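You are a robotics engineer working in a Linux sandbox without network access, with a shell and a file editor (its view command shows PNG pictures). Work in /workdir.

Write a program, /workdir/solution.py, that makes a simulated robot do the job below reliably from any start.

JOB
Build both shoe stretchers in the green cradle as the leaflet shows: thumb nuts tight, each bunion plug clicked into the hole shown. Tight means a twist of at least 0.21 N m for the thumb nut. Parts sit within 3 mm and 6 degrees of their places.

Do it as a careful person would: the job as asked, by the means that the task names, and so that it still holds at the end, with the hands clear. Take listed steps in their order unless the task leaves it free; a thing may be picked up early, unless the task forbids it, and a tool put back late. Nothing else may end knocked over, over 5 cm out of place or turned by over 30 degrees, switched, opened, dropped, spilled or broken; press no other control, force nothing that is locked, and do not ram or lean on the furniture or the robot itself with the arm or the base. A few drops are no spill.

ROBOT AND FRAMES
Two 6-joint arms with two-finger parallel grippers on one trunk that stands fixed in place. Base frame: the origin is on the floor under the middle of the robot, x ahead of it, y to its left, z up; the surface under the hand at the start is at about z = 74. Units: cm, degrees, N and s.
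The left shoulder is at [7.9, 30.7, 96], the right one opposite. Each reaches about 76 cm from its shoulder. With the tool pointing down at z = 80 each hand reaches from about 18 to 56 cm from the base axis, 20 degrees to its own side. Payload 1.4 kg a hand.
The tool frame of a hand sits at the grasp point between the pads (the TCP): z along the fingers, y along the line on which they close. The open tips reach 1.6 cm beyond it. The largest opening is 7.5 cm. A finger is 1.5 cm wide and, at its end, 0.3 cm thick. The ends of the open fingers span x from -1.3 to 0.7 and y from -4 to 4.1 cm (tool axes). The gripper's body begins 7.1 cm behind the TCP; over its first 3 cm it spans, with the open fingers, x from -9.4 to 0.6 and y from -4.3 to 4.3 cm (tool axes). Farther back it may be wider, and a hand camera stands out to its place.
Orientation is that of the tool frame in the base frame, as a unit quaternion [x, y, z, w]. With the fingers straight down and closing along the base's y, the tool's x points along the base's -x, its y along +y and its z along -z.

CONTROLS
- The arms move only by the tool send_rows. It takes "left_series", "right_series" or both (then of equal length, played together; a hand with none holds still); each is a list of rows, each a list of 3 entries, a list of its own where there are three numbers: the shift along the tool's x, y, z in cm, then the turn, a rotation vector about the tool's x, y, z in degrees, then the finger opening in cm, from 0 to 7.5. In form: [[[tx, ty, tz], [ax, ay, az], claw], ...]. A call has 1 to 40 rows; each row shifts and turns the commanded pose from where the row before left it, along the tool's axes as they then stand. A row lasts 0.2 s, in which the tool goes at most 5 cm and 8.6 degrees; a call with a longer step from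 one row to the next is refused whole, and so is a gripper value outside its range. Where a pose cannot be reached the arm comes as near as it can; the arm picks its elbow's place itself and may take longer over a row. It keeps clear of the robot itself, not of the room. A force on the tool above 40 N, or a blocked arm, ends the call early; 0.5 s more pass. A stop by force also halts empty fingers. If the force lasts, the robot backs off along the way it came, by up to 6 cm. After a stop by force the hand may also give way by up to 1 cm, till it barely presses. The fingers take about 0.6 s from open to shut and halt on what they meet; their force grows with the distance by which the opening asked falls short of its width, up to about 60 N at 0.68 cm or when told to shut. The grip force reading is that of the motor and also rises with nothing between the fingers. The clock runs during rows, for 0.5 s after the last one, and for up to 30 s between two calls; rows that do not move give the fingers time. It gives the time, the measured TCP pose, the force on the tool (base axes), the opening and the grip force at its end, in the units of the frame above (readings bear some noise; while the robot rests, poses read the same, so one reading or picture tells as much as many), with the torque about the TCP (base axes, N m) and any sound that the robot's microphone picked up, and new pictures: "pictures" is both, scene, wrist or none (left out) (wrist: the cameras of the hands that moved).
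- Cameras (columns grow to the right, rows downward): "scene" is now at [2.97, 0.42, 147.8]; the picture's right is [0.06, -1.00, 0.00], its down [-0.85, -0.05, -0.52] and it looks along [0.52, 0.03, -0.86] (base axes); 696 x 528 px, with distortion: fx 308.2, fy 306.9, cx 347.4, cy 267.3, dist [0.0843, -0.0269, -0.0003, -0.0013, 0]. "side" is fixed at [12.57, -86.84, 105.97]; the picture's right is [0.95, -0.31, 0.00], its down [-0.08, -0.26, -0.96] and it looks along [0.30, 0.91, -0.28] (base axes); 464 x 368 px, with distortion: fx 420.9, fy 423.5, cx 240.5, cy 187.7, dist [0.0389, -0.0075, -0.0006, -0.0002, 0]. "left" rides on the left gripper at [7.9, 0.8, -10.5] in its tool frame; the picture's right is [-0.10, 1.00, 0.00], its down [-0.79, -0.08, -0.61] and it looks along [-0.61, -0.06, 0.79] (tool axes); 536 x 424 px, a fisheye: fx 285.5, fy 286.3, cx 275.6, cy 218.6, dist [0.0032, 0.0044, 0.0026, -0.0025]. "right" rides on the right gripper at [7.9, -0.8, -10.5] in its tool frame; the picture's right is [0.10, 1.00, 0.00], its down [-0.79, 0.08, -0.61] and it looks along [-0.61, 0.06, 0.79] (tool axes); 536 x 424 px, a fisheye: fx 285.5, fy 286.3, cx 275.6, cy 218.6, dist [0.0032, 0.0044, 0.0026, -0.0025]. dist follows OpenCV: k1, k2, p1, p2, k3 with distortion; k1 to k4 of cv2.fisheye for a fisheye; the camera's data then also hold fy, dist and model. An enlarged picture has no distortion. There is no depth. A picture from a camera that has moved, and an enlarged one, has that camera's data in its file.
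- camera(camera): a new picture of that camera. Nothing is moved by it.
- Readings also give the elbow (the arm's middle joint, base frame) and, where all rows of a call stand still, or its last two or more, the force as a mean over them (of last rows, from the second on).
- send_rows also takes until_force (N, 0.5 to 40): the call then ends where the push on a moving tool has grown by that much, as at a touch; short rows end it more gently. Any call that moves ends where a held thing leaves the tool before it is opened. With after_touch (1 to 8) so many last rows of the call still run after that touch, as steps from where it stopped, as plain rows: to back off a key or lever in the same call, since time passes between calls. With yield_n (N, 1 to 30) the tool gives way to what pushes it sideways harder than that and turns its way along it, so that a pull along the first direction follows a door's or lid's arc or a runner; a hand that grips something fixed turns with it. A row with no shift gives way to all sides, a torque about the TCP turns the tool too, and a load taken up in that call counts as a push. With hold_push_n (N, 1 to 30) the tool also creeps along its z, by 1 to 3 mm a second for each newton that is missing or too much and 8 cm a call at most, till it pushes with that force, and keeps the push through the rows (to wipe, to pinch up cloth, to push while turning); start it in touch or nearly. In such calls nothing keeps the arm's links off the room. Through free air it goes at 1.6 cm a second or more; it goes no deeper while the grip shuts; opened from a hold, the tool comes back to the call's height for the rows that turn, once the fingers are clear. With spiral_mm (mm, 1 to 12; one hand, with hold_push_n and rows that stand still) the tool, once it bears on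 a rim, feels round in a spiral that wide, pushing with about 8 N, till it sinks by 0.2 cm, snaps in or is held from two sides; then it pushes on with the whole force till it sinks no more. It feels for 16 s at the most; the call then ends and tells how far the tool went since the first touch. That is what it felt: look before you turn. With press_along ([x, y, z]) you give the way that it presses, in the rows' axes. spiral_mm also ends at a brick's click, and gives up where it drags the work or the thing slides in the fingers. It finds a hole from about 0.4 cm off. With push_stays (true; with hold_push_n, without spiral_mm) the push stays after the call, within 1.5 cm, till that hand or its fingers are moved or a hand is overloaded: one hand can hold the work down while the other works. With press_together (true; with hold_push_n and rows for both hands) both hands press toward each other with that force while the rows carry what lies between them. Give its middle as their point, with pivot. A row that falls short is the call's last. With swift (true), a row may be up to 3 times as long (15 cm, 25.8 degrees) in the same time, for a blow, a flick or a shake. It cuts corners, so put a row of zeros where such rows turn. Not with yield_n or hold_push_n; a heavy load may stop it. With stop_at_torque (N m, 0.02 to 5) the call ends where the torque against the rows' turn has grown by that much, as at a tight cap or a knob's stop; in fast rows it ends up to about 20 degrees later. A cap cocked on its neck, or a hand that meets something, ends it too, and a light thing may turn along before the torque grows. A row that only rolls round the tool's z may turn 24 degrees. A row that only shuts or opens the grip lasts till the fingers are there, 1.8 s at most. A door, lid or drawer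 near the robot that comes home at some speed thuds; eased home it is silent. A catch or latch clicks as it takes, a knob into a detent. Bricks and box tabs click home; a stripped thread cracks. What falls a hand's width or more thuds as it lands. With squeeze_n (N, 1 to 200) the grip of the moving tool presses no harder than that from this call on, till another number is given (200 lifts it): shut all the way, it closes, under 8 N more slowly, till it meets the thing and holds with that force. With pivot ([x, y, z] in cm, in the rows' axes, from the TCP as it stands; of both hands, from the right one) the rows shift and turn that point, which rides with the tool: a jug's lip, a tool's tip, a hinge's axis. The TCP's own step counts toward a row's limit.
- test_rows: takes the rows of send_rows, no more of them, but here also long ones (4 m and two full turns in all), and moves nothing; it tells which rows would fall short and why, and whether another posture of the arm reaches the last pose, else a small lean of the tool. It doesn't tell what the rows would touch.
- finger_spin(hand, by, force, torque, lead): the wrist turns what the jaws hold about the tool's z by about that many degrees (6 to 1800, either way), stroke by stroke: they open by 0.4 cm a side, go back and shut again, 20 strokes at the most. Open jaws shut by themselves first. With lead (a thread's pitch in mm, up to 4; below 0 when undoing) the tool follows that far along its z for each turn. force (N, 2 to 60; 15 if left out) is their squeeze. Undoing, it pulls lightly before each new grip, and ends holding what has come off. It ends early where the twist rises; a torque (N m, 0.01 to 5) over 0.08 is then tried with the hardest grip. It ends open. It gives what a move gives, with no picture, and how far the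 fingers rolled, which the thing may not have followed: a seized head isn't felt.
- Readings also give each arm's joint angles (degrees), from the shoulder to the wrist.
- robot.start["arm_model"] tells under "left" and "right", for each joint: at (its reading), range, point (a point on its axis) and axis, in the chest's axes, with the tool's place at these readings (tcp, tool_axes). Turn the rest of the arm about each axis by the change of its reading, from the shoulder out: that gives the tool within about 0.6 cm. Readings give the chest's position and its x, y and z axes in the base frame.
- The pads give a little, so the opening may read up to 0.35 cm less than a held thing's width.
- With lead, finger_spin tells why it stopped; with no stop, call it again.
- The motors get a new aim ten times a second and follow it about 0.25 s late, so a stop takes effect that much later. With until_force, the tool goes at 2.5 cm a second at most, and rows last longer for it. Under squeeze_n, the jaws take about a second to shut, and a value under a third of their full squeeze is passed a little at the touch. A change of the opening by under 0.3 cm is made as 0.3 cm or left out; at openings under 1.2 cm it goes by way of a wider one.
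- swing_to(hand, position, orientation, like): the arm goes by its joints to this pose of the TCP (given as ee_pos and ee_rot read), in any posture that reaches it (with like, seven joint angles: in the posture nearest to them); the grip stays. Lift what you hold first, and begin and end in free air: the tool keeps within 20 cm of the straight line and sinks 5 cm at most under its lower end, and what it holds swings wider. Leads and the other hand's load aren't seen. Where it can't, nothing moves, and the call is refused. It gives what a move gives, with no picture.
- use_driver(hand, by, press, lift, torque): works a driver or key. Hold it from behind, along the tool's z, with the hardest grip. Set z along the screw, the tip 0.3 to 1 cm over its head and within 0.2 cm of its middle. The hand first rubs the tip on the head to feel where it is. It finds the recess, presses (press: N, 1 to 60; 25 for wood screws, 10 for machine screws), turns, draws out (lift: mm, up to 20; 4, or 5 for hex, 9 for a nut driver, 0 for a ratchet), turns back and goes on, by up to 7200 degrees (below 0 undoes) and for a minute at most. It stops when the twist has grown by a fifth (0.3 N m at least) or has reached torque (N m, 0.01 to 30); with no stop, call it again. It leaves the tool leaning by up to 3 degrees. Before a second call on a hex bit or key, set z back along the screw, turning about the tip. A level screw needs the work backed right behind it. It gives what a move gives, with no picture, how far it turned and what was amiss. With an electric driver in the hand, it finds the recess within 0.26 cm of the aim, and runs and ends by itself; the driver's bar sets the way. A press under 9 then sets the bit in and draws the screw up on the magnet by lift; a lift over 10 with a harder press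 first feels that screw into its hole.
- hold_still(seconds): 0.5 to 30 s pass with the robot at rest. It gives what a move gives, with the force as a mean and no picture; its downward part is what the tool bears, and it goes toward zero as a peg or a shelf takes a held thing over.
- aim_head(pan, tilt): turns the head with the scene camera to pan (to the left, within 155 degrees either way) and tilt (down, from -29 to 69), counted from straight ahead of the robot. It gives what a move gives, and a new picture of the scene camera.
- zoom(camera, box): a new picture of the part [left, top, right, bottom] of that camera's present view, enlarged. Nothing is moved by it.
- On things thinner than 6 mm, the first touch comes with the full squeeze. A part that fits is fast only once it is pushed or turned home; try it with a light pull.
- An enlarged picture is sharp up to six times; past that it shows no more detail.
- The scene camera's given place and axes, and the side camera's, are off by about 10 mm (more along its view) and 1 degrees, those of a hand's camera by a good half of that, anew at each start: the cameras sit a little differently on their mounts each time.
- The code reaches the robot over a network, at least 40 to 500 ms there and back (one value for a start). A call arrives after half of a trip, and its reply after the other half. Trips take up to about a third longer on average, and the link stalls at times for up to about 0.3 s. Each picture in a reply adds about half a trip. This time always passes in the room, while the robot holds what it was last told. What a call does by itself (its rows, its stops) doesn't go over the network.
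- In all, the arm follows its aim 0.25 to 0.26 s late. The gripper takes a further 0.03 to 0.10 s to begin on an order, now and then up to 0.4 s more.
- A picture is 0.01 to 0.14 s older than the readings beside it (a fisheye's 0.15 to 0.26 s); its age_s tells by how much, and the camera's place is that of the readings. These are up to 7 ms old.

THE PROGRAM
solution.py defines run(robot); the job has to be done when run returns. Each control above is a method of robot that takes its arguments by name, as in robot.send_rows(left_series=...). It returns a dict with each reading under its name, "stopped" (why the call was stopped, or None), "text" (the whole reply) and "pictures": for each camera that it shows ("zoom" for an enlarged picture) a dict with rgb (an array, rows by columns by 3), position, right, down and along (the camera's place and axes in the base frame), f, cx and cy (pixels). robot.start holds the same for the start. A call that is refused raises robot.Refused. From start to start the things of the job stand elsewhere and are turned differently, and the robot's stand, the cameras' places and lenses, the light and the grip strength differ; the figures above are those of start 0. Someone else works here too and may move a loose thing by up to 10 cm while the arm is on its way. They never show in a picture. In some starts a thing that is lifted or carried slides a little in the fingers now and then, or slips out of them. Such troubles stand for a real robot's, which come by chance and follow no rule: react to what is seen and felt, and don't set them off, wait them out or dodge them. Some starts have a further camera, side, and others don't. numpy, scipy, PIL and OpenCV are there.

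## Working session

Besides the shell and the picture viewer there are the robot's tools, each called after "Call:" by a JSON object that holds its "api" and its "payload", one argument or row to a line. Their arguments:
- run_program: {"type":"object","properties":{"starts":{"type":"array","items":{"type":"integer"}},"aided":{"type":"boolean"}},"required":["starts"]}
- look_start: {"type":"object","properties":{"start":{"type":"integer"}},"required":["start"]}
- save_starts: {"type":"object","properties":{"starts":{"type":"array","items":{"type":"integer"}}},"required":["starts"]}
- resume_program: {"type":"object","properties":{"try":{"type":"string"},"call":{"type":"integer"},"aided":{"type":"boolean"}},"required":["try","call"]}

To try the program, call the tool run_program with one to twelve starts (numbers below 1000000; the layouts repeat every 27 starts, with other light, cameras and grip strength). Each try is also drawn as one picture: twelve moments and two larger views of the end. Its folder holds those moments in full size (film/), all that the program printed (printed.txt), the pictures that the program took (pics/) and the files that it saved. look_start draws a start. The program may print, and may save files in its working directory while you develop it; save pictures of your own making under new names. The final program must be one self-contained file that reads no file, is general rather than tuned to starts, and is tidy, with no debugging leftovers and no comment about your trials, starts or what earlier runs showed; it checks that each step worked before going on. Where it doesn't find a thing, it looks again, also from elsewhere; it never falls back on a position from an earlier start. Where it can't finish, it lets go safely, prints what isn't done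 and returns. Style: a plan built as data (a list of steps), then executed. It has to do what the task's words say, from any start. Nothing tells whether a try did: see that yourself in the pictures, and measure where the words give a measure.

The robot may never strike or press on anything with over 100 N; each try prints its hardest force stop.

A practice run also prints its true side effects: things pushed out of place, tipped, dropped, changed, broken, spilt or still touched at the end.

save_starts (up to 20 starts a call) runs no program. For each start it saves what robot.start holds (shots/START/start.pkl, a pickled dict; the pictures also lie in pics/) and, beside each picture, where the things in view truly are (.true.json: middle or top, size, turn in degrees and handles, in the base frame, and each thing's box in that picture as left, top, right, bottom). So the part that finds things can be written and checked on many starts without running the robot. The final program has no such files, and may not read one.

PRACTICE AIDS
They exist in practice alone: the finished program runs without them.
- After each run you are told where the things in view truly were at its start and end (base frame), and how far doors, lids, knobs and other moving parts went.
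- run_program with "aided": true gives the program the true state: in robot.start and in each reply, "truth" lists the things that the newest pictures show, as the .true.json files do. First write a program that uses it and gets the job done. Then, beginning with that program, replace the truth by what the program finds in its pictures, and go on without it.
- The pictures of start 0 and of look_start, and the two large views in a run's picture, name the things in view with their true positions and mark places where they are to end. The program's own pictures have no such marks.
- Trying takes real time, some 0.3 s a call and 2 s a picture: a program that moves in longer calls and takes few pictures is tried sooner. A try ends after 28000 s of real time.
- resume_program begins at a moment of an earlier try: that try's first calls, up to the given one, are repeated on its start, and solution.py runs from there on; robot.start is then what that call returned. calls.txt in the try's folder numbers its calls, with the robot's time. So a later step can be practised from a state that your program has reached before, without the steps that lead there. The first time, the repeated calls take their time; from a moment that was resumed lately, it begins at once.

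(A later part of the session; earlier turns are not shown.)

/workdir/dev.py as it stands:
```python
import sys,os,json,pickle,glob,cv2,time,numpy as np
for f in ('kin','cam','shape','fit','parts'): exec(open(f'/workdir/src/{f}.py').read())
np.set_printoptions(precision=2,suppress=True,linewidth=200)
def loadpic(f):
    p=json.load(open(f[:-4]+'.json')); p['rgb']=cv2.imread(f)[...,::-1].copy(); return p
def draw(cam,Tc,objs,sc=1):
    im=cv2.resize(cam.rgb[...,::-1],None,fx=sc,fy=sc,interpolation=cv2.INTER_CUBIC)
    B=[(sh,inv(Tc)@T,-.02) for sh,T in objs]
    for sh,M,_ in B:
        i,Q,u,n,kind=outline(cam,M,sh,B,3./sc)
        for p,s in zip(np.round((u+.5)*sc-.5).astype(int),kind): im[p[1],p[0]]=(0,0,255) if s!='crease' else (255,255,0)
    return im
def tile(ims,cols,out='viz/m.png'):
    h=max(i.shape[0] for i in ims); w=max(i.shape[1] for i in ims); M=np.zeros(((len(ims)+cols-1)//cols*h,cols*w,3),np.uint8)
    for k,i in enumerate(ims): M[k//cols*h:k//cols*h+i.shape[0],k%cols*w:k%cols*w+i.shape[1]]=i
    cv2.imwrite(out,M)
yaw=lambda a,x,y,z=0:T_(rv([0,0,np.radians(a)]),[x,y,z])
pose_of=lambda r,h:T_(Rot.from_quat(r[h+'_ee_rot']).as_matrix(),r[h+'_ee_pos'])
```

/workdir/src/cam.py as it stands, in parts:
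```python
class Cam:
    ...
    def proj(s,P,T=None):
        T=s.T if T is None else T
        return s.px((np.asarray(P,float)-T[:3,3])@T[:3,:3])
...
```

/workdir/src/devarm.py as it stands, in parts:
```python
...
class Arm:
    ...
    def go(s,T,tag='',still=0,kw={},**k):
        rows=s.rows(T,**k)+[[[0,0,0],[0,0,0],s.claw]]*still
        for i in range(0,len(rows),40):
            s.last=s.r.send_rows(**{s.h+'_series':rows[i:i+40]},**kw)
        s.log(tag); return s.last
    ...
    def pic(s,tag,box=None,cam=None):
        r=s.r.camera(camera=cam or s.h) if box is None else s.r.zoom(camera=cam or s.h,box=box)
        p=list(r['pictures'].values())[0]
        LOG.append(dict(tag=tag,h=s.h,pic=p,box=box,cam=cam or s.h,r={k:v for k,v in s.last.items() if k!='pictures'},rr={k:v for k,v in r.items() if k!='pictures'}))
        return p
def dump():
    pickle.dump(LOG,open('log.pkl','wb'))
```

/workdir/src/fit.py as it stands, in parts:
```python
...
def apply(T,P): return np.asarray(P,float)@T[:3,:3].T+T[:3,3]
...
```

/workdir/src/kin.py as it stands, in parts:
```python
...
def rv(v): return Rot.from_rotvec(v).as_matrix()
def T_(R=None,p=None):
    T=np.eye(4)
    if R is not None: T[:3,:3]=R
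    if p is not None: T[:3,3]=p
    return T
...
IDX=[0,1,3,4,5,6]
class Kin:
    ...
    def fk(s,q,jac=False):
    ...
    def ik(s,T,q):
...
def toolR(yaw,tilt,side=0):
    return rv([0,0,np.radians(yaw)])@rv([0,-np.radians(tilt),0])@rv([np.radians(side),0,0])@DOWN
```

View /workdir/viz/m.png

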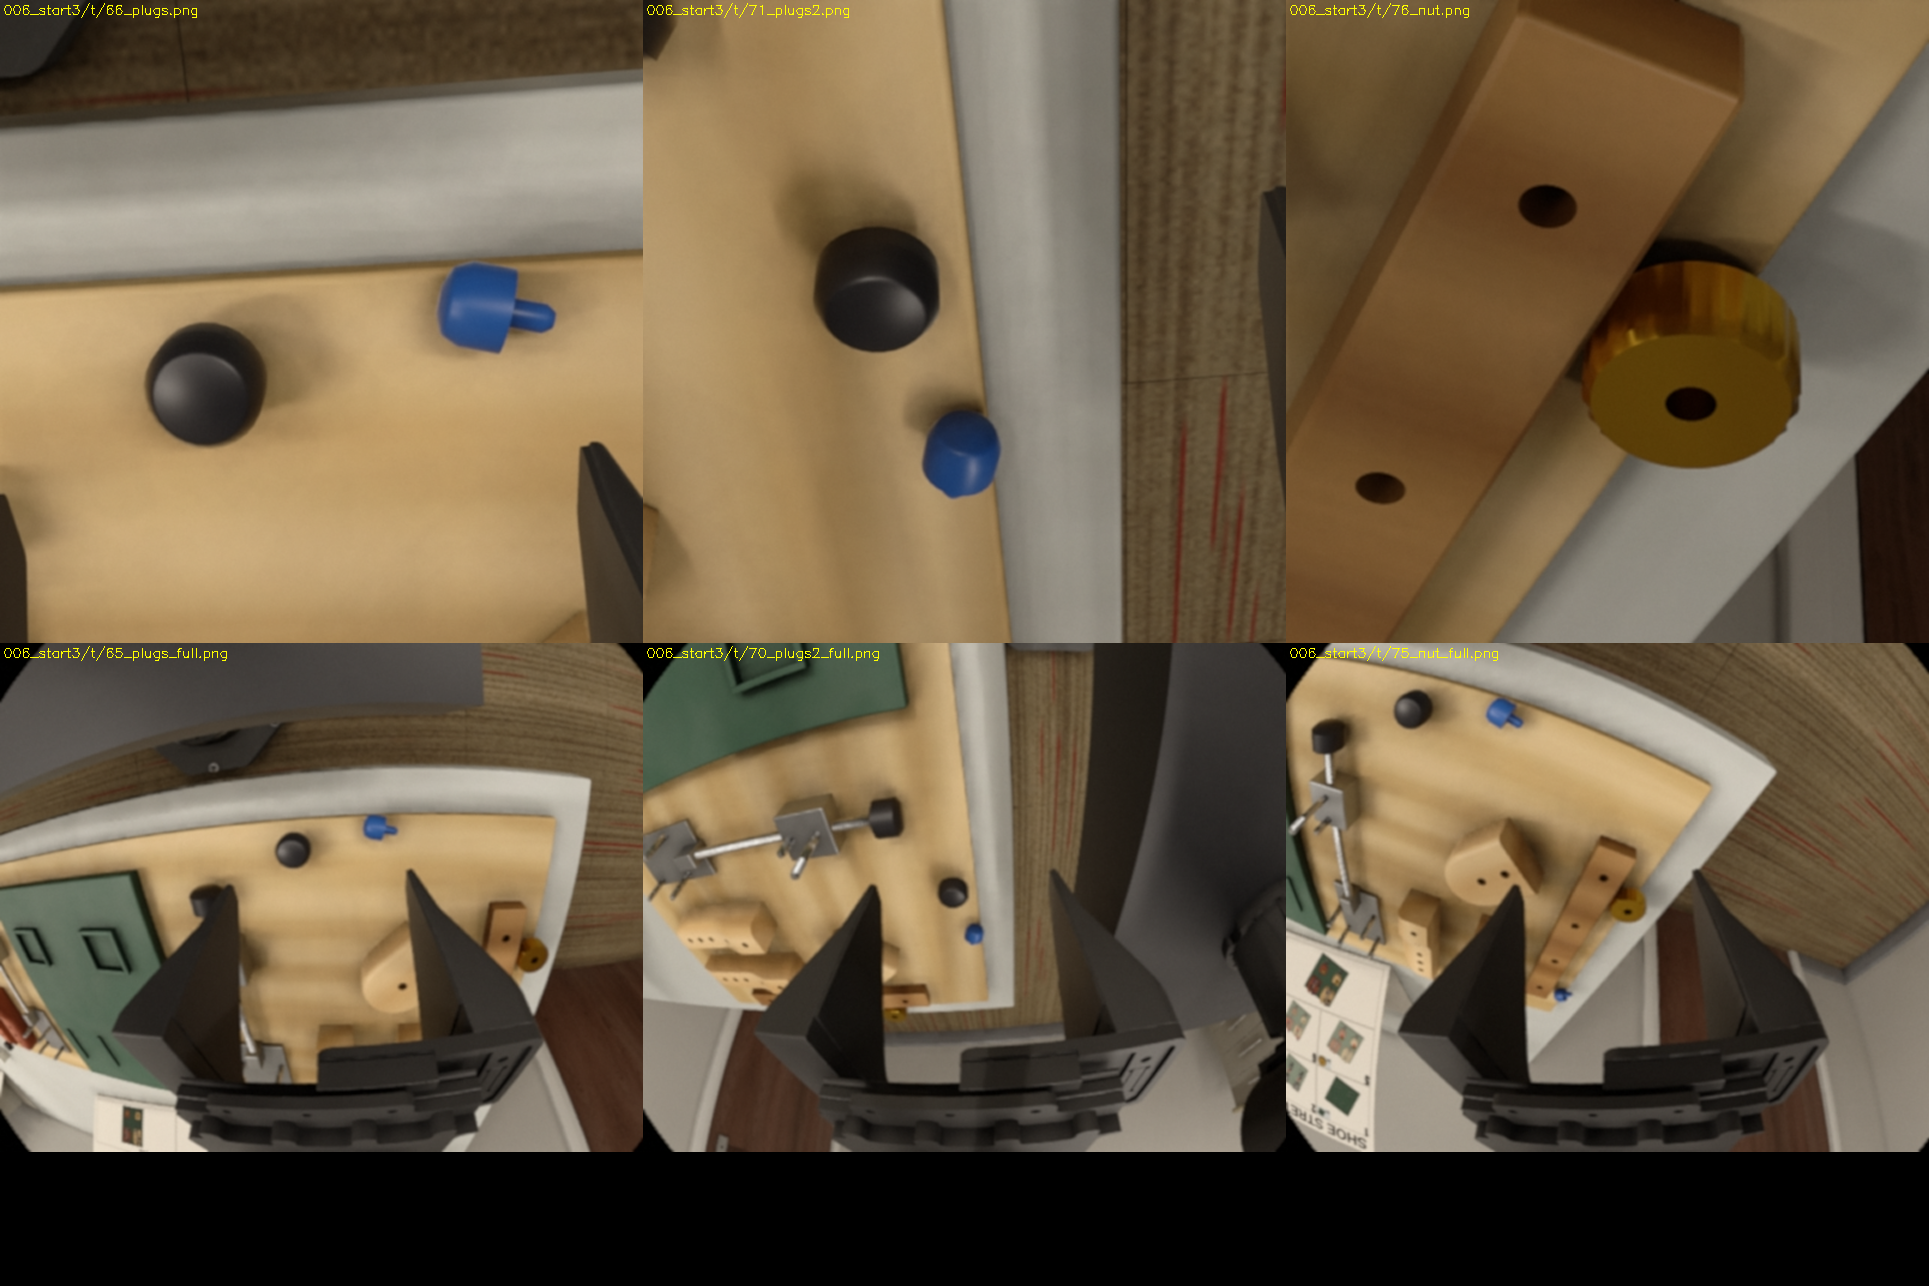

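View /workdir/viz/m2.png

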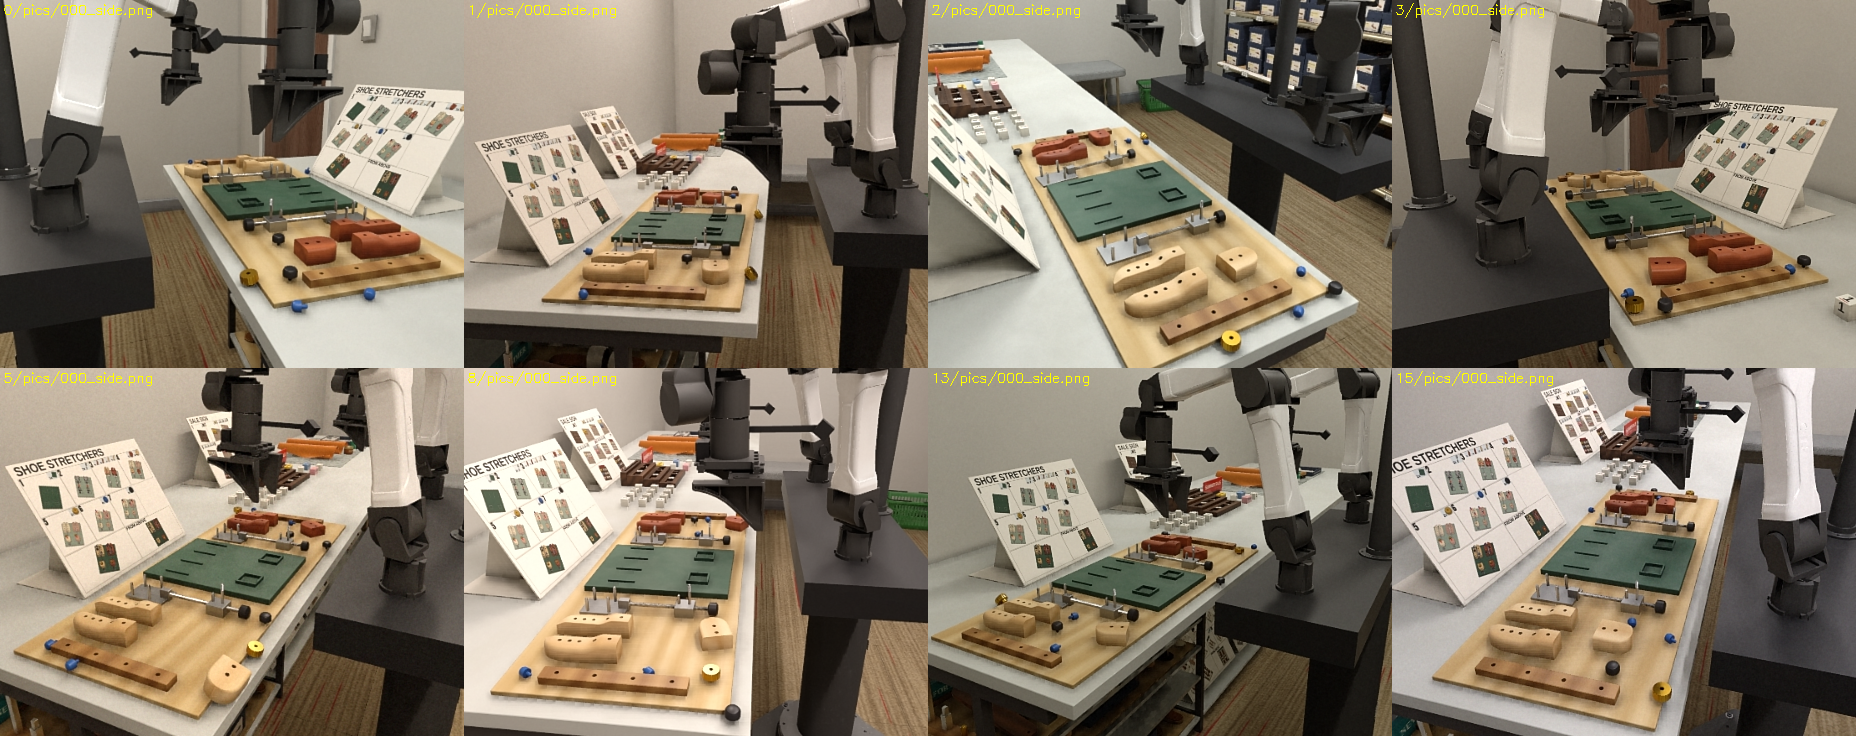

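View /workdir/viz/m3.png

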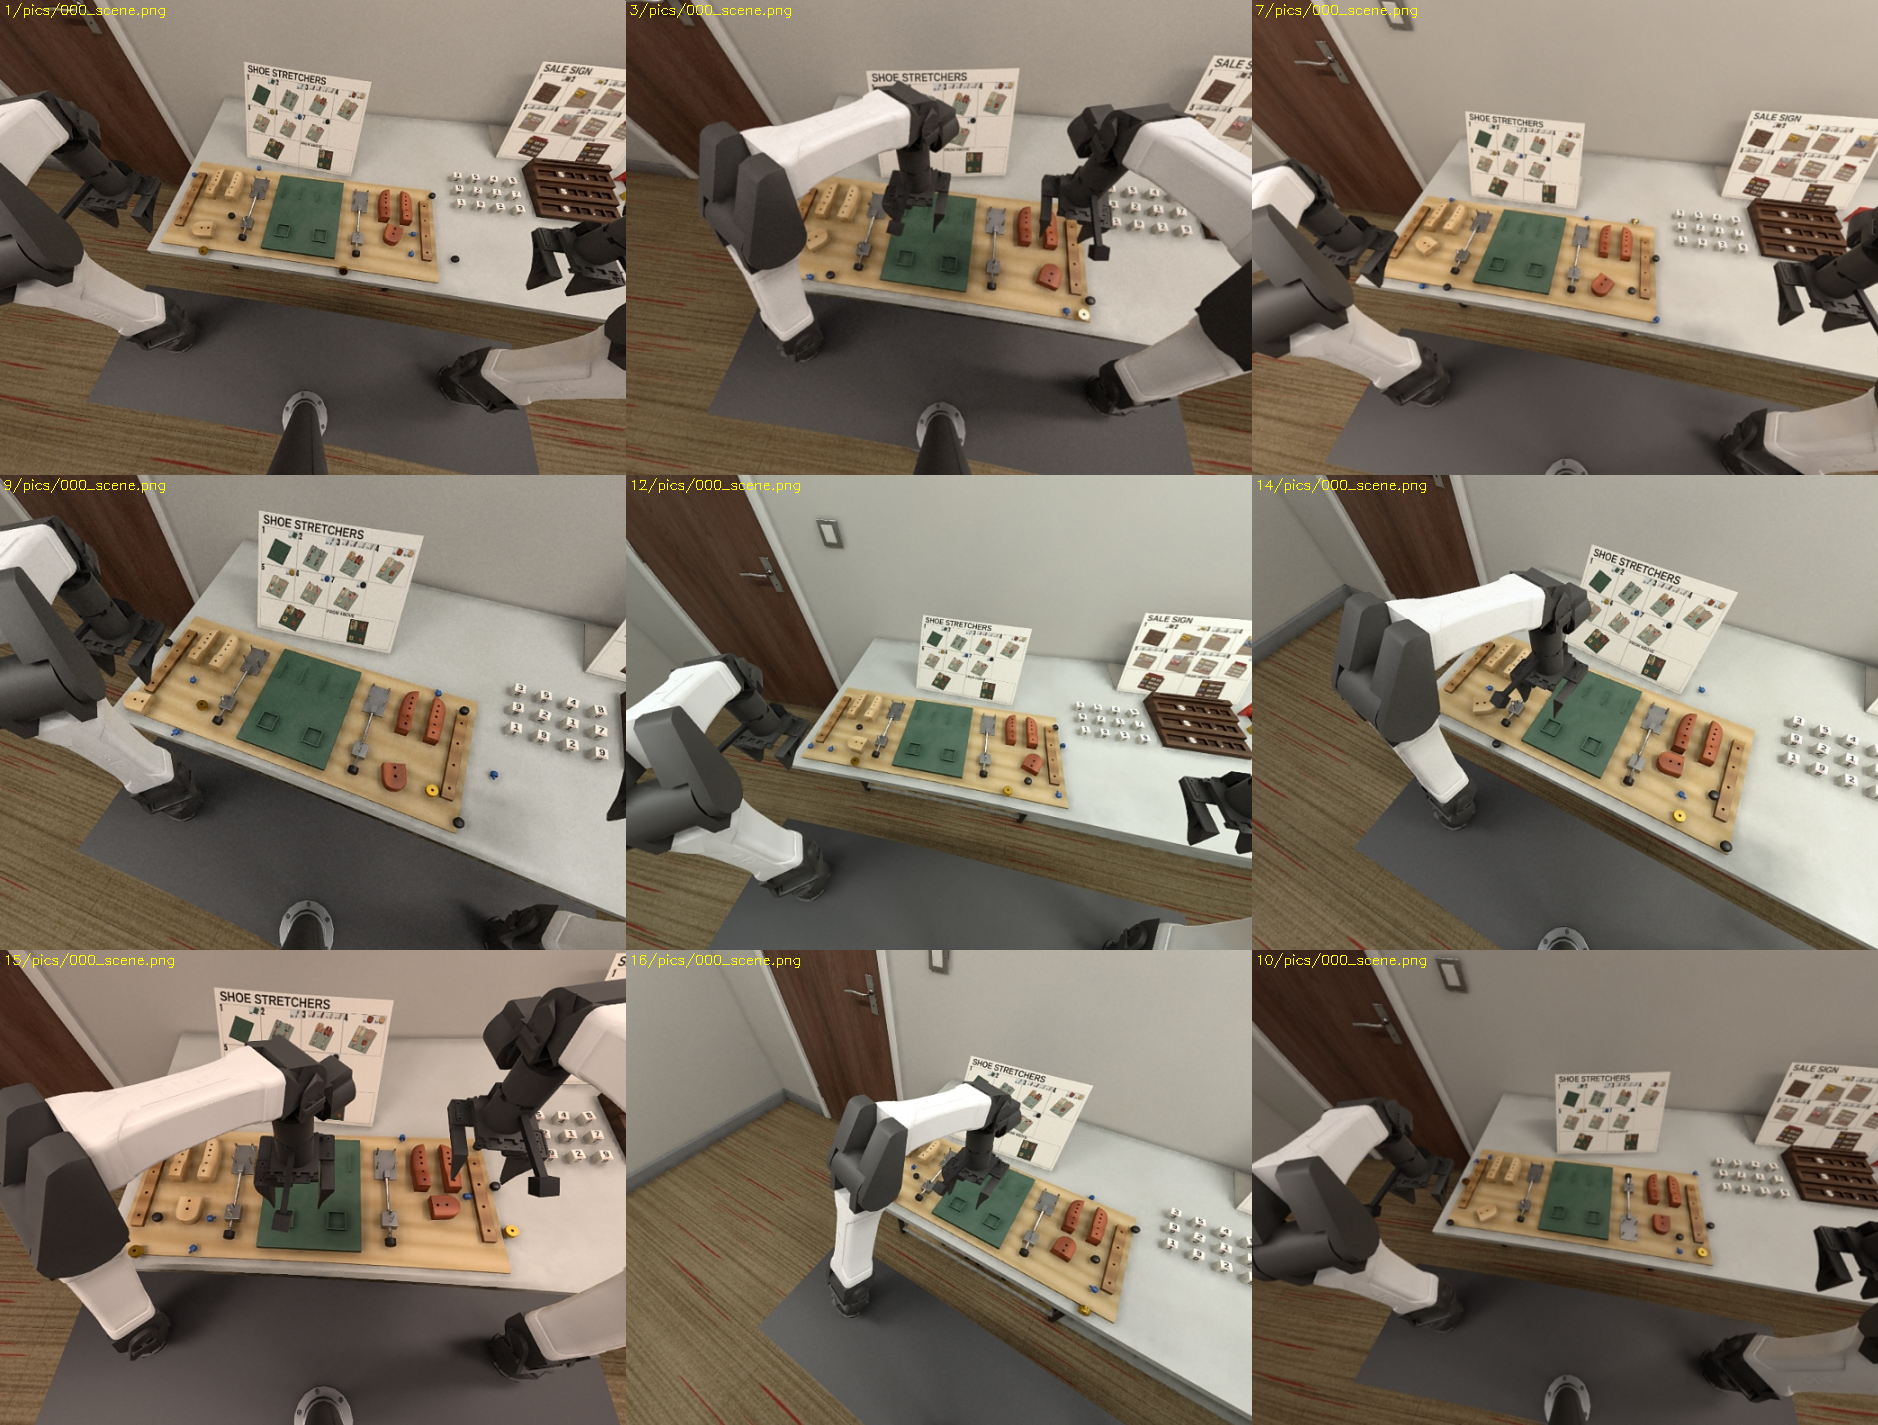

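```bash
cd /workdir && cat > b3.py <<'EOF'
from dev import *
ims=[]
for s,h in ((0,'right'),(1,'left'),(8,'left'),(5,'left'),(3,'right'),(13,'left')):
    st=pickle.load(open(f'shots/{s}/start.pkl','rb')); c=Cam(st['pictures']['side']); T=pose_of(st,h); u=c.proj(apply(T,[[-2,0,-10]]))[0]; sc=4
    im=cv2.resize(c.rgb[...,::-1],None,fx=sc,fy=sc,interpolation=cv2.INTER_CUBIC); im=np.clip(255*(im/255.)**.6,0,255).astype(np.uint8)
    for x in np.arange(-14,13,2):
        for z in np.arange(-26,3,2):
            p=(c.proj(apply(T,[[x,0,z]]))[0]+.5)*sc-.5; cv2.circle(im,tuple(np.round(p).astype(int)),3 if (x%10==0 and z%10==0) else 1,(0,0,255),-1)
    x0=int(np.clip(u[0]*sc-330,0,im.shape[1]-660)); y0=int(np.clip(u[1]*sc-330,0,im.shape[0]-660)); ims.append(im[y0:y0+660,x0:x0+660])
tile(ims,3)
EOF
python3 b3.py
```

```text
(no output)
```

View /workdir/viz/m.png

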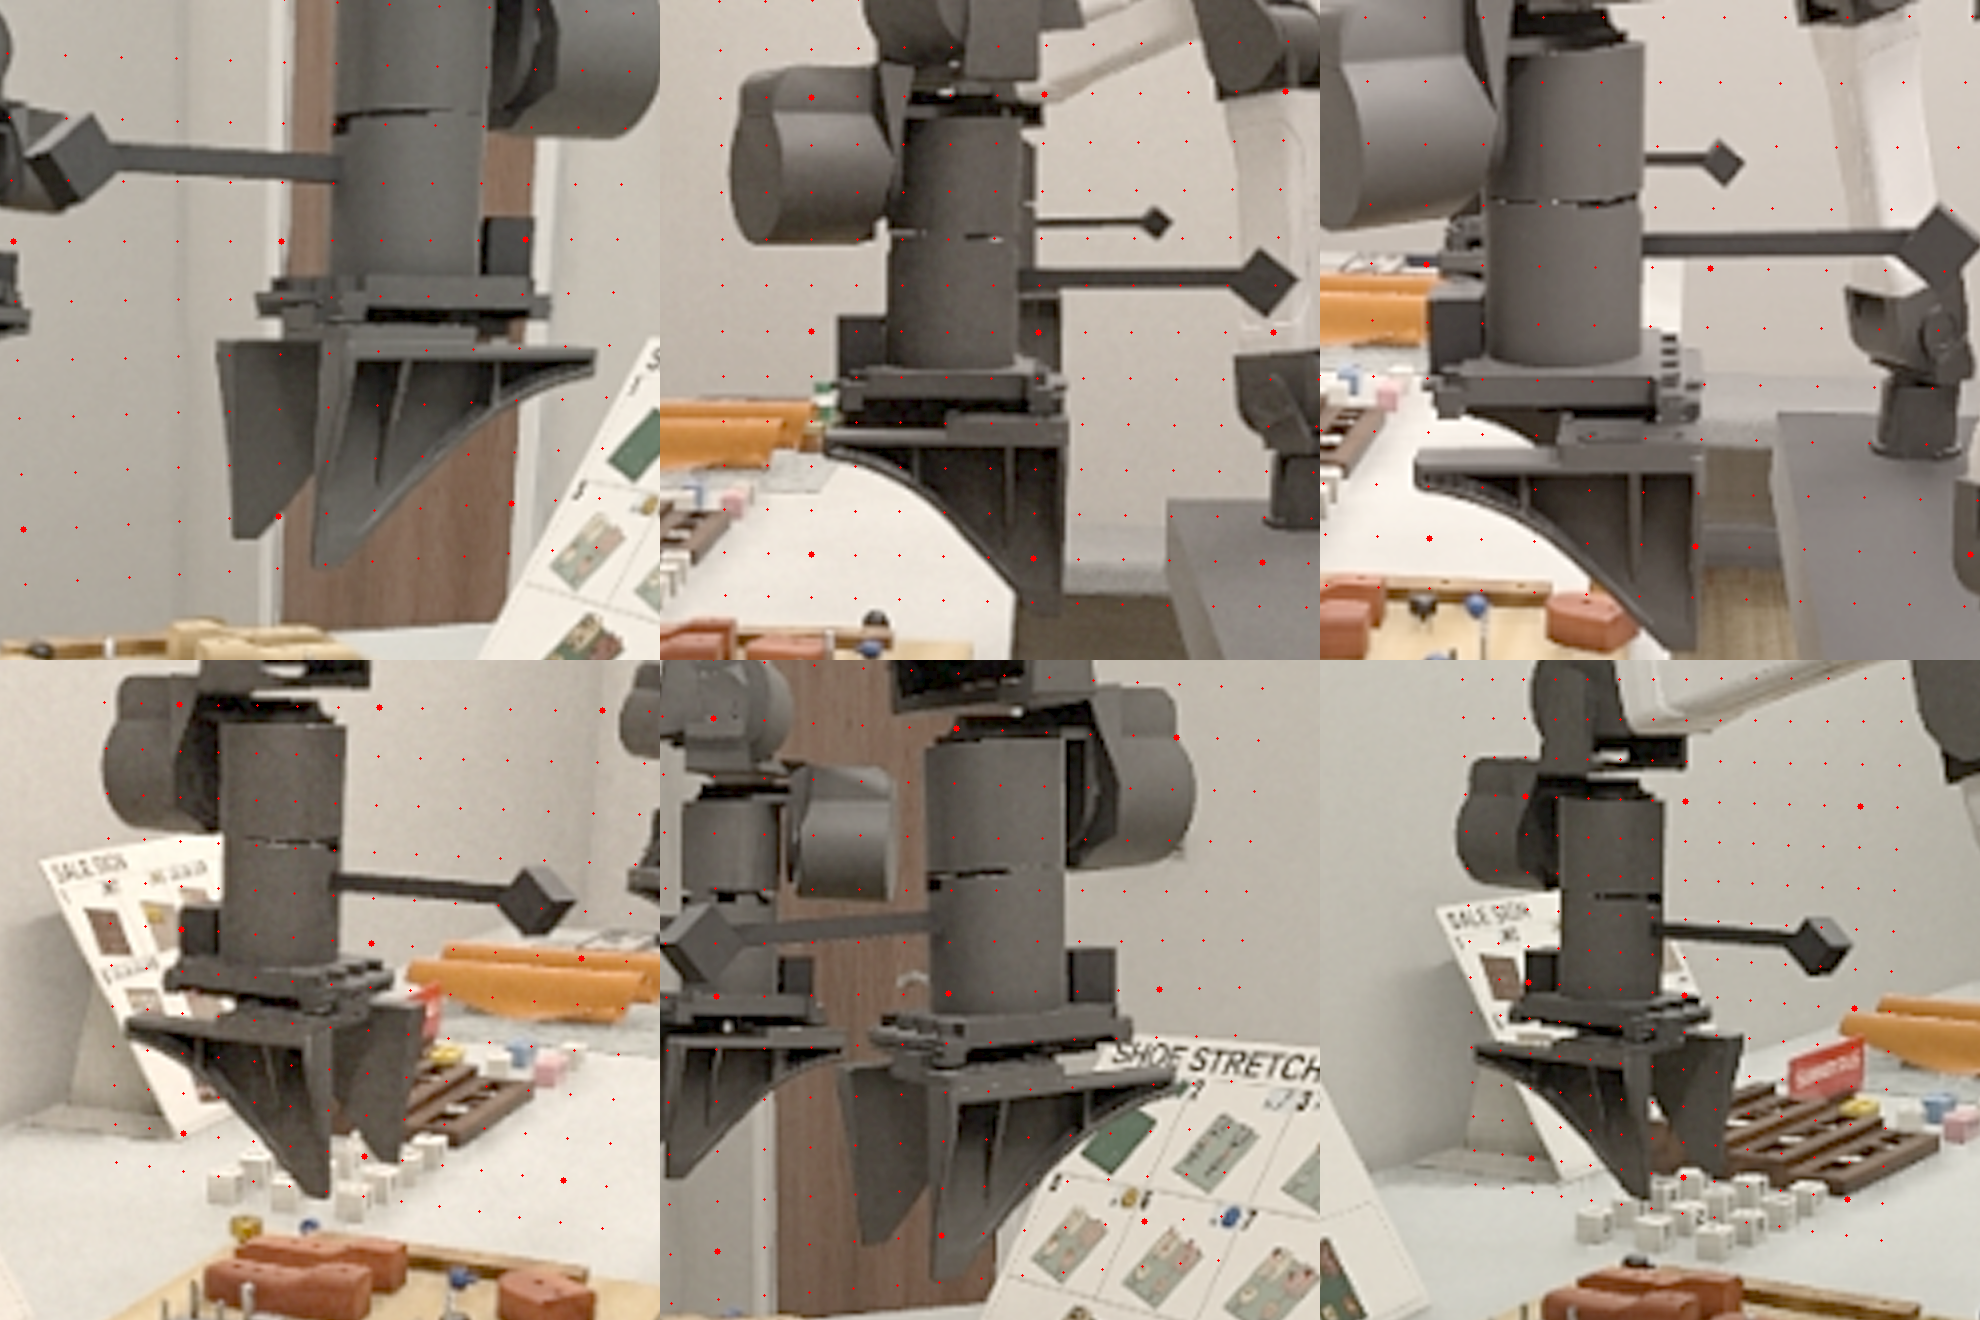

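```bash
cd /workdir && cat > exp4.py <<'EOF'
def run(robot):
    a=Arm(robot,'left'); b=Arm(robot,'right'); b.go(T_(toolR(0,0),[25,-50,97]))
    out=open('out.txt','w')
    def P(*x): print(*x,file=out,flush=True)
    P(robot.test_rows(left_series=[[[0,0,0],[0,0,0],7.5]]))
    P(robot.test_rows(left_series=[[[-60,0,0],[0,0,0],7.5]]))
    a.go(T_(toolR(-10,20),[50,18,90])); a.go(T_(toolR(-10,20),[50,18,85])); a.pic('v')
    P({k:v for k,v in a.last.items() if k!='pictures'})
    q=a.k.ik(a.cmd,np.radians(np.array(a.last['left_joint angles'])[IDX]))[0]
    st=np.radians([.15,.25,.25,.25,.25,.25])
    for d in [1]*10+[-1]*12+[1]*8:
        q=q+d*st; a.go(a.k.fk(q),still=1); a.pic('s')
    def show(tag,r):
        M=pose_of(r,'left'); qm=a.k.ik(M,q)[0]; qc=a.k.ik(a.cmd,q)[0]
        P(tag,r['clock'],np.round(M[:3,3],2),'cmd',np.round(a.cmd[:3,3],2),'lag',np.round(np.degrees(qc-qm),2),r['left_ft_force'],r['stopped'],'|',r['text'][:300].replace('\n',' ') if tag[0]=='*' else '')
    for T in (T_(toolR(-10,20),[47,15,86]),T_(toolR(-10,20),[47,15.2,86]),T_(toolR(0,0),[42,12,86]),T_(toolR(0,0),[50,4.5,82])@T_(rv([0,np.radians(-25),0]))):
        try:
            r=robot.swing_to(hand='left',position=T[:3,3].tolist(),orientation=Rot.from_matrix(T[:3,:3]).as_quat().tolist(),like=a.last['left_joint angles']); a.cmd=T; a.last=r; show('*swing',r)
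        except robot.Refused as e: P('refused',e)
        show('still',a.go(a.cmd))
    T=T_(toolR(-25,25),[50,4.5,82]); a.go(T,claw=0); show('above',a.last)
    U=T.copy(); U[2,3]=77; d=T[:3,:3].T@[0,0,-1]
    for kw in (dict(until_force=6),dict(hold_push_n=10,press_along=d.tolist())):
        if 'until_force' in kw: r=a.go(U,step=.5,kw=kw)
        else:
            V=T.copy(); V[2,3]=z+.6; a.go(V); show('near',a.last); r=a.go(V,still=15,kw=kw)
        show('*touch',r); z=r['left_ee_pos'][2]
        show('still',a.go(a.cmd))
        V=a.cmd.copy(); V[2,3]+=4; show('up4',a.go(V)); V[2,3]-=2; show('down2',a.go(V))
        r=robot.swing_to(hand='left',position=T[:3,3].tolist(),orientation=Rot.from_matrix(T[:3,:3]).as_quat().tolist(),like=a.last['left_joint angles']); a.cmd=T; a.last=r; show('swing',r)
    a.go(T_(toolR(0,0),[30,30,96]),claw=7.5)
    dump()
EOF
cat src/kin.py src/devarm.py exp4.py > solution.py
```

```text
(no output)
```

Call:
{"api": "run_program", "payload": {
  "starts": [0]
}}

```text
start 0: the program ran to its end; ended at 69 s after 87 calls; force stops 0; side effects: none; picture: runs/008_start0/film.png
truly, at the start (base frame, cm): stretcher spindle middle [50.0, 23.0, 78.1], turned 0.0 degrees; left beech toe half middle [58.1, 38.9, 76.7], turned 0.0 degrees; right beech toe half middle [58.1, 31.2, 76.7], turned 0.0 degrees; beech heel block middle [37.1, 31.6, 76.3], turned 113.0 degrees; stretcher spindle middle [50.0, -14.0, 78.1], turned 0.0 degrees; left cedar toe half middle [58.1, -22.1, 76.7], turned 0.0 degrees; right cedar toe half middle [58.1, -29.8, 76.7], turned 0.0 degrees; cedar heel block middle [44.9, -28.2, 76.3], turned 180.0 degrees; thumb nut middle [57.6, 47.8, 75.8], turned -92.0 degrees; thumb nut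 middle [31.5, -32.1, 75.0], turned -165.0 degrees; small bunion plug middle [70.6, 27.5, 75.1], turned -8.0 degrees; small bunion plug middle [37.9, 46.9, 75.7], turned -17.0 degrees; small bunion plug middle [46.7, -40.8, 74.8], turned -131.0 degrees; small bunion plug middle [35.6, -41.0, 74.8], turned -109.0 degrees; large bunion plug middle [41.3, 41.4, 76.0], turned -60.0 degrees; large bunion plug middle [37.2, -34.3, 76.0], turned 93.0 degrees
truly, at the end (base frame, cm): stretcher spindle middle [55.1, 22.3, 78.1], turned 0.0 degrees; left beech toe half middle [58.1, 38.8, 76.7], turned 0.0 degrees; right beech toe half middle [58.1, 31.1, 76.7], turned 0.0 degrees; beech heel block middle [37.1, 31.6, 76.3], turned 113.0 degrees; stretcher spindle middle [50.0, -14.0, 78.1], turned 0.0 degrees; left cedar toe half middle [58.1, -22.2, 76.7], turned 0.0 degrees; right cedar toe half middle [58.1, -29.9, 76.7], turned 0.0 degrees; cedar heel block middle [44.9, -28.2, 76.3], turned 180.0 degrees; thumb nut middle [57.6, 47.8, 75.8], turned -92.0 degrees; thumb nut middle [31.5, -32.1, 75.0], turned -165.0 degrees; small bunion plug middle [70.6, 27.5, 75.1], turned -8.0 degrees; small bunion plug middle [37.9, 46.9, 75.7], turned -17.0 degrees; small bunion plug middle [46.7, -40.8, 74.8], turned -131.0 degrees; small bunion plug middle [35.6, -41.0, 74.8], turned -109.0 degrees; large bunion plug middle [41.3, 41.4, 76.0], turned -60.0 degrees; large bunion plug middle [37.2, -34.3, 76.0], turned 93.0 degrees
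```

```bash
cd /workdir; cat runs/008_start0/out.txt | cut -c1-1800; cat runs/008_start0/calls.txt | tail -25 | cut -c1-200
```

```text
{'stopped': None, 'text': 'every row is in reach', 'every row is in reach': '', 'pictures': {}}
{'stopped': None, 'text': 'left hand would fall short: row 1 (row 1: joint 4 at its end (1 is at the shoulder); short by 44.2 cm and 0.0 degrees; no clear posture reaches the last pose from here)', 'left hand would fall short': 'row 1 (row 1: joint 4 at its end (1 is at the shoulder); short by 44.2 cm and 0.0 degrees; no clear posture reaches the last pose from here)', 'pictures': {}}
{'stopped': None, 'text': "clock: 6.7\nleft_ee_pos: [50.29, 17.97, 85.67]\nleft_ee_rot: [0.086, 0.98, -0.017, 0.179]\nleft_ft_force: [-0.2, 0.2, 1.9]\nleft_wrist_torque: [0.01, 0.1, 0.01]\nleft_gripper_width: 7.5\nleft_finger_force: 0.0\nleft_joint angles: [15.3, 35.9, 0.0, 85.6, 37.9, 91.7, 5.0]\nleft_elbow: [22.91, 25.39, 117.39]\nright_ee_pos: [24.98, -49.86, 96.99]\nright_ee_rot: [0.004, 1.0, -0.002, -0.002]\nright_ft_force: [-2.5, 3.6, -1.1]\nright_wrist_torque: [-0.03, 0.0, -0.05]\nright_gripper_width: 7.5\nright_finger_force: 0.1\nright_joint angles: [-40.3, 7.6, 0.0, 98.8, 73.6, 90.3, -39.7]\nright_elbow: [10.2, -33.49, 122.2]\nleft joints allow a turn about the tool's z of: [120.0, -110.0]\nchest position: [0.01, -0.02, 95.99]\nchest axes: [[1.0, 0.0, 0.0], [0.0, 1.0, 0.0], [0.0, 0.0, 1.0]]\nhead pan, tilt: [3.2, 58.8]", 'clock': 6.7, 'left_ee_pos': [50.29, 17.97, 85.67], 'left_ee_rot': [0.086, 0.98, -0.017, 0.179], 'left_ft_force': [-0.2, 0.2, 1.9], 'left_wrist_torque': [0.01, 0.1, 0.01], 'left_gripper_width': 7.5, 'left_finger_force': 0.0, 'left_joint angles': [15.3, 35.9, 0.0, 85.6, 37.9, 91.7, 5.0], 'left_elbow': [22.91, 25.39, 117.39], 'right_ee_pos':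 [24.98, -49.86, 96.99], 'right_ee_rot': [0.004, 1.0, -0.002, -0.002], 'right_ft_force': [-2.5, 3.6, -1.1], 'right_wrist_torque': [-0.03, 0.0, -0.05], 'right_gripper_width': 7.5, 'right_finger_force': 0.1, 'right_joint angles': [-40.3, 7.6, 0.0, 98.8, 73.6, 90.3, -39.7], 'right_elbow': [10.2, -33.49, 122.2], "left joints allow a turn about the tool's z of": [120.0, -110.0], 'chest position': [0.01, -0.02, 95.99], 'chest axes': [[1.0, 0.0, 0.0], [0.0, 1.0, 0.0], [0.0, 0.0, 1.0]], 'head pan, tilt': [3.2, 58.8]}
*swing 43.2 [46.96 15.14 85.52] cmd [47. 15. 86.] lag [ 0.23 -1.14  0.84 -0.85  0.25  0.16] [4.3, -2.1, 0.4] None | clock: 43.2 left_ee_pos: [46.96, 15.14, 85.52] left_ee_rot: [0.086, 0.983, -0.014, 0.163] left_ft_force: [4.3, -2.1, 0.4] left_wrist_torque: [-0.04, 0.05, -0.1] left_gripper_width: 7.5 left_finger_force: 0.1 left_joint angles: [20.2, 32.8, 0.0, 90.6, 38.0, 93.3, 9.7] left_elbow: [21.3, 24.38, 118.21
still 44.0 [46.94 15.09 85.51] cmd [47. 15. 86.] lag [ 0.16 -1.15  0.83 -0.83  0.22  0.09] [5.1, -2.7, 0.2] None | 
*swing 44.8 [46.91 15.17 85.52] cmd [47.  15.2 86. ] lag [-0.01 -1.17  0.89 -0.88  0.16 -0.07] [4.1, -1.7, -0.7] None | clock: 44.8 left_ee_pos: [46.91, 15.17, 85.52] left_ee_rot: [0.086, 0.983, -0.014, 0.163] left_ft_force: [4.1, -1.7, -0.7] left_wrist_torque: [-0.04, 0.06, 0.01] left_gripper_width: 7.5 left_finger_force: 0.1 left_joint angles: [20.2, 32.7, 0.0, 90.8, 37.9, 93.2, 9.7] left_elbow: [21.32, 24.4, 118.2
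still 45.6 [46.91 15.18 85.52] cmd [47.  15.2 86. ] lag [ 0.   -1.16  0.87 -0.88  0.17 -0.06] [4.2, -0.7, -0.1] None | 
*swing 46.6 [42.04 12.3  86.28] cmd [42. 12. 86.] lag [ 0.27  1.16 -1.19  0.81 -0.22  0.51] [-2.4, 2.2, -1.2] None | clock: 46.6 left_ee_pos: [42.04, 12.3, 86.28] left_ee_rot: [0.002, 1.0, -0.001, 0.007] left_ft_force: [-2.4, 2.2, -1.2] left_wrist_torque: [-0.03, -0.07, -0.06] left_gripper_width: 7.5 left_finger_force: 0.1 left_joint angles: [23.7, 40.8, 0.0, 75.9, 62.6, 90.2, 23.6] left_elbow: [23.6, 22.3, 116.01
still 47.4 [42.02 12.3  86.27] cmd [42. 12. 86.] lag [ 0.28  1.09 -1.12  0.7  -0.17  0.51] [-7.1, 4.1, 0.3] None | 
*swing 48.4 [49.76  4.84 82.38] cmd [50.   4.5 82. ] lag [ 0.33  0.62 -0.07 -1.15  0.54  0.4 ] [-6.1, 4.4, 0.4] None | clock: 48.4 left_ee_pos: [49.76, 4.84, 82.38] left_ee_rot: [0.002, 0.978, 0.0, 0.21] left_ft_force: [-6.1, 4.4, 0.4] left_wrist_torque: [0.03, 0.09, -0.08] left_gripper_width: 7.5 left_finger_force: 0.0 left_joint angles: [31.6, 47.2, 0.0, 74.3, 37.4, 102.5, 29.1] left_elbow: [24.22, 18.78, 113.9] r
still 49.2 [49.91  4.56 82.44] cmd [50.   4.5 82. ] lag [ 0.11  0.74 -0.31 -0.25  0.4   0.29] [-2.6, 2.3, 0.4] None | 
above 50.8 [49.77  4.43 81.34] cmd [50.   4.5 82. ] lag [-0.24 -0.88  0.19 -0.13 -0.23 -0.4 ] [2.0, -1.7, -0.4] None | 
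*touch 53.6 [50.21  4.12 78.92] cmd [50.   4.5 77. ] lag [-0.34  1.83  1.21 -2.29 -0.41 -0.47] [-0.2, 1.3, 1.0] stopped in row 10 (left hand): the force on the tool changed by as much as was asked; the commanded pose now lies on the row's line, as far along as the tool got | clock: 53.6 left_ee_pos: [50.21, 4.12, 78.92] left_ee_rot: [0.209, 0.952, -0.047, 0.218] left_ft_force: [-0.2, 1.3, 1.0] left_wrist_torque: [0.01, 0.02, 0.0] left_gripper_width: 0.0 left_finger_force: 46.1 left_joint angles: [30.7, 49.1, 0.0, 79.9, 25.3, 92.6, 5.4] left_elbow: [24.91, 18.79, 113.31]
still 54.4 [50.22  4.12 78.92] cmd [50.   4.5 77. ] lag [-0.33  1.81  1.24 -2.31 -0.41 -0.46] [-0.8, -0.3, 0.8] None | 
up4 55.4 [49.87  4.41 81.62] cmd [50.   4.5 81. ] lag [-0.24  0.28  1.13 -1.9  -0.35 -0.48] [-1.9, 0.5, -3.3] None | 
down2 56.2 [50.44  4.09 81.35] cmd [50.   4.5 79. ] lag [-0.2   1.95  1.87 -2.54 -0.29 -0.43] [-1.4, 0.7, 2.1] None | 
swing 57.0 [49.75  4.5  81.23] cmd [50.   4.5 82. ] lag [-0.2  -0.67 -0.51  0.58 -0.3  -0.46] [1.4, -1.8, -1.9] None | 
near 58.0 [50.31  4.14 80.74] cmd [50.    4.5  79.52] lag [-0.22  1.38  0.05  0.09 -0.26 -0.45] [2.3, -1.5, 2.4] None | 
*touch 61.8 [50.18  4.21 78.65] cmd [50.    4.5  79.52] lag [-0.25 -0.75 -1.06  2.81 -0.36 -0.5 ] [-3.8, 2.1, 12.5] None | clock: 61.8 left_ee_pos: [50.18, 4.21, 78.65] left_ee_rot: [0.208, 0.952, -0.048, 0.22] left_ft_force: [-3.8, 2.1, 12.5] left_mean force: [-2.17, 0.71, 8.04] left_wrist_torque: [0.22, 0.27, 0.01] left_gripper_width: 0.0 left_finger_force: 46.3 left_joint angles: [30.7, 49.1, 0.0, 80.9, 24.1, 92.6, 5
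still 62.6 [50.18  4.21 78.66] cmd [50.    4.5  79.52] lag [-0.25 -0.74 -1.06  2.79 -0.36 -0.5 ] [-4.6, 2.6, 10.9] None | 
up4 63.6 [50.12  4.32 79.  ] cmd [50.    4.5  83.52] lag [-0.15 -3.75 -4.43  8.97 -0.25 -0.43] [1.0, -1.7, -1.9] None | 
down2 64.6 [50.2   4.23 78.87] cmd [50.    4.5  81.52] lag [-0.23 -2.3  -2.64  6.04 -0.38 -0.47] [4.0, -2.2, 4.2] None | 
swing 65.5 [49.27  4.85 80.36] cmd [50.   4.5 82. ] lag [-0.11 -1.24 -1.28  0.59 -0.2  -0.36] [-0.9, 0.0, -3.2] None | 
63 40.9 s send_rows
64 41.0 s camera
65 42.1 s send_rows
66 42.2 s camera
67 43.2 s swing_to
68 44.0 s send_rows
69 44.8 s swing_to
70 45.6 s send_rows
71 46.6 s swing_to
72 47.4 s send_rows
73 48.4 s swing_to
74 49.2 s send_rows
75 50.8 s send_rows
76 53.6 s send_rows
77 54.4 s send_rows
78 55.4 s send_rows
79 56.2 s send_rows
80 57.0 s swing_to
81 58.0 s send_rows
82 61.8 s send_rows
83 62.6 s send_rows
84 63.6 s send_rows
85 64.6 s send_rows
86 65.5 s swing_to
87 68.5 s send_rows
```

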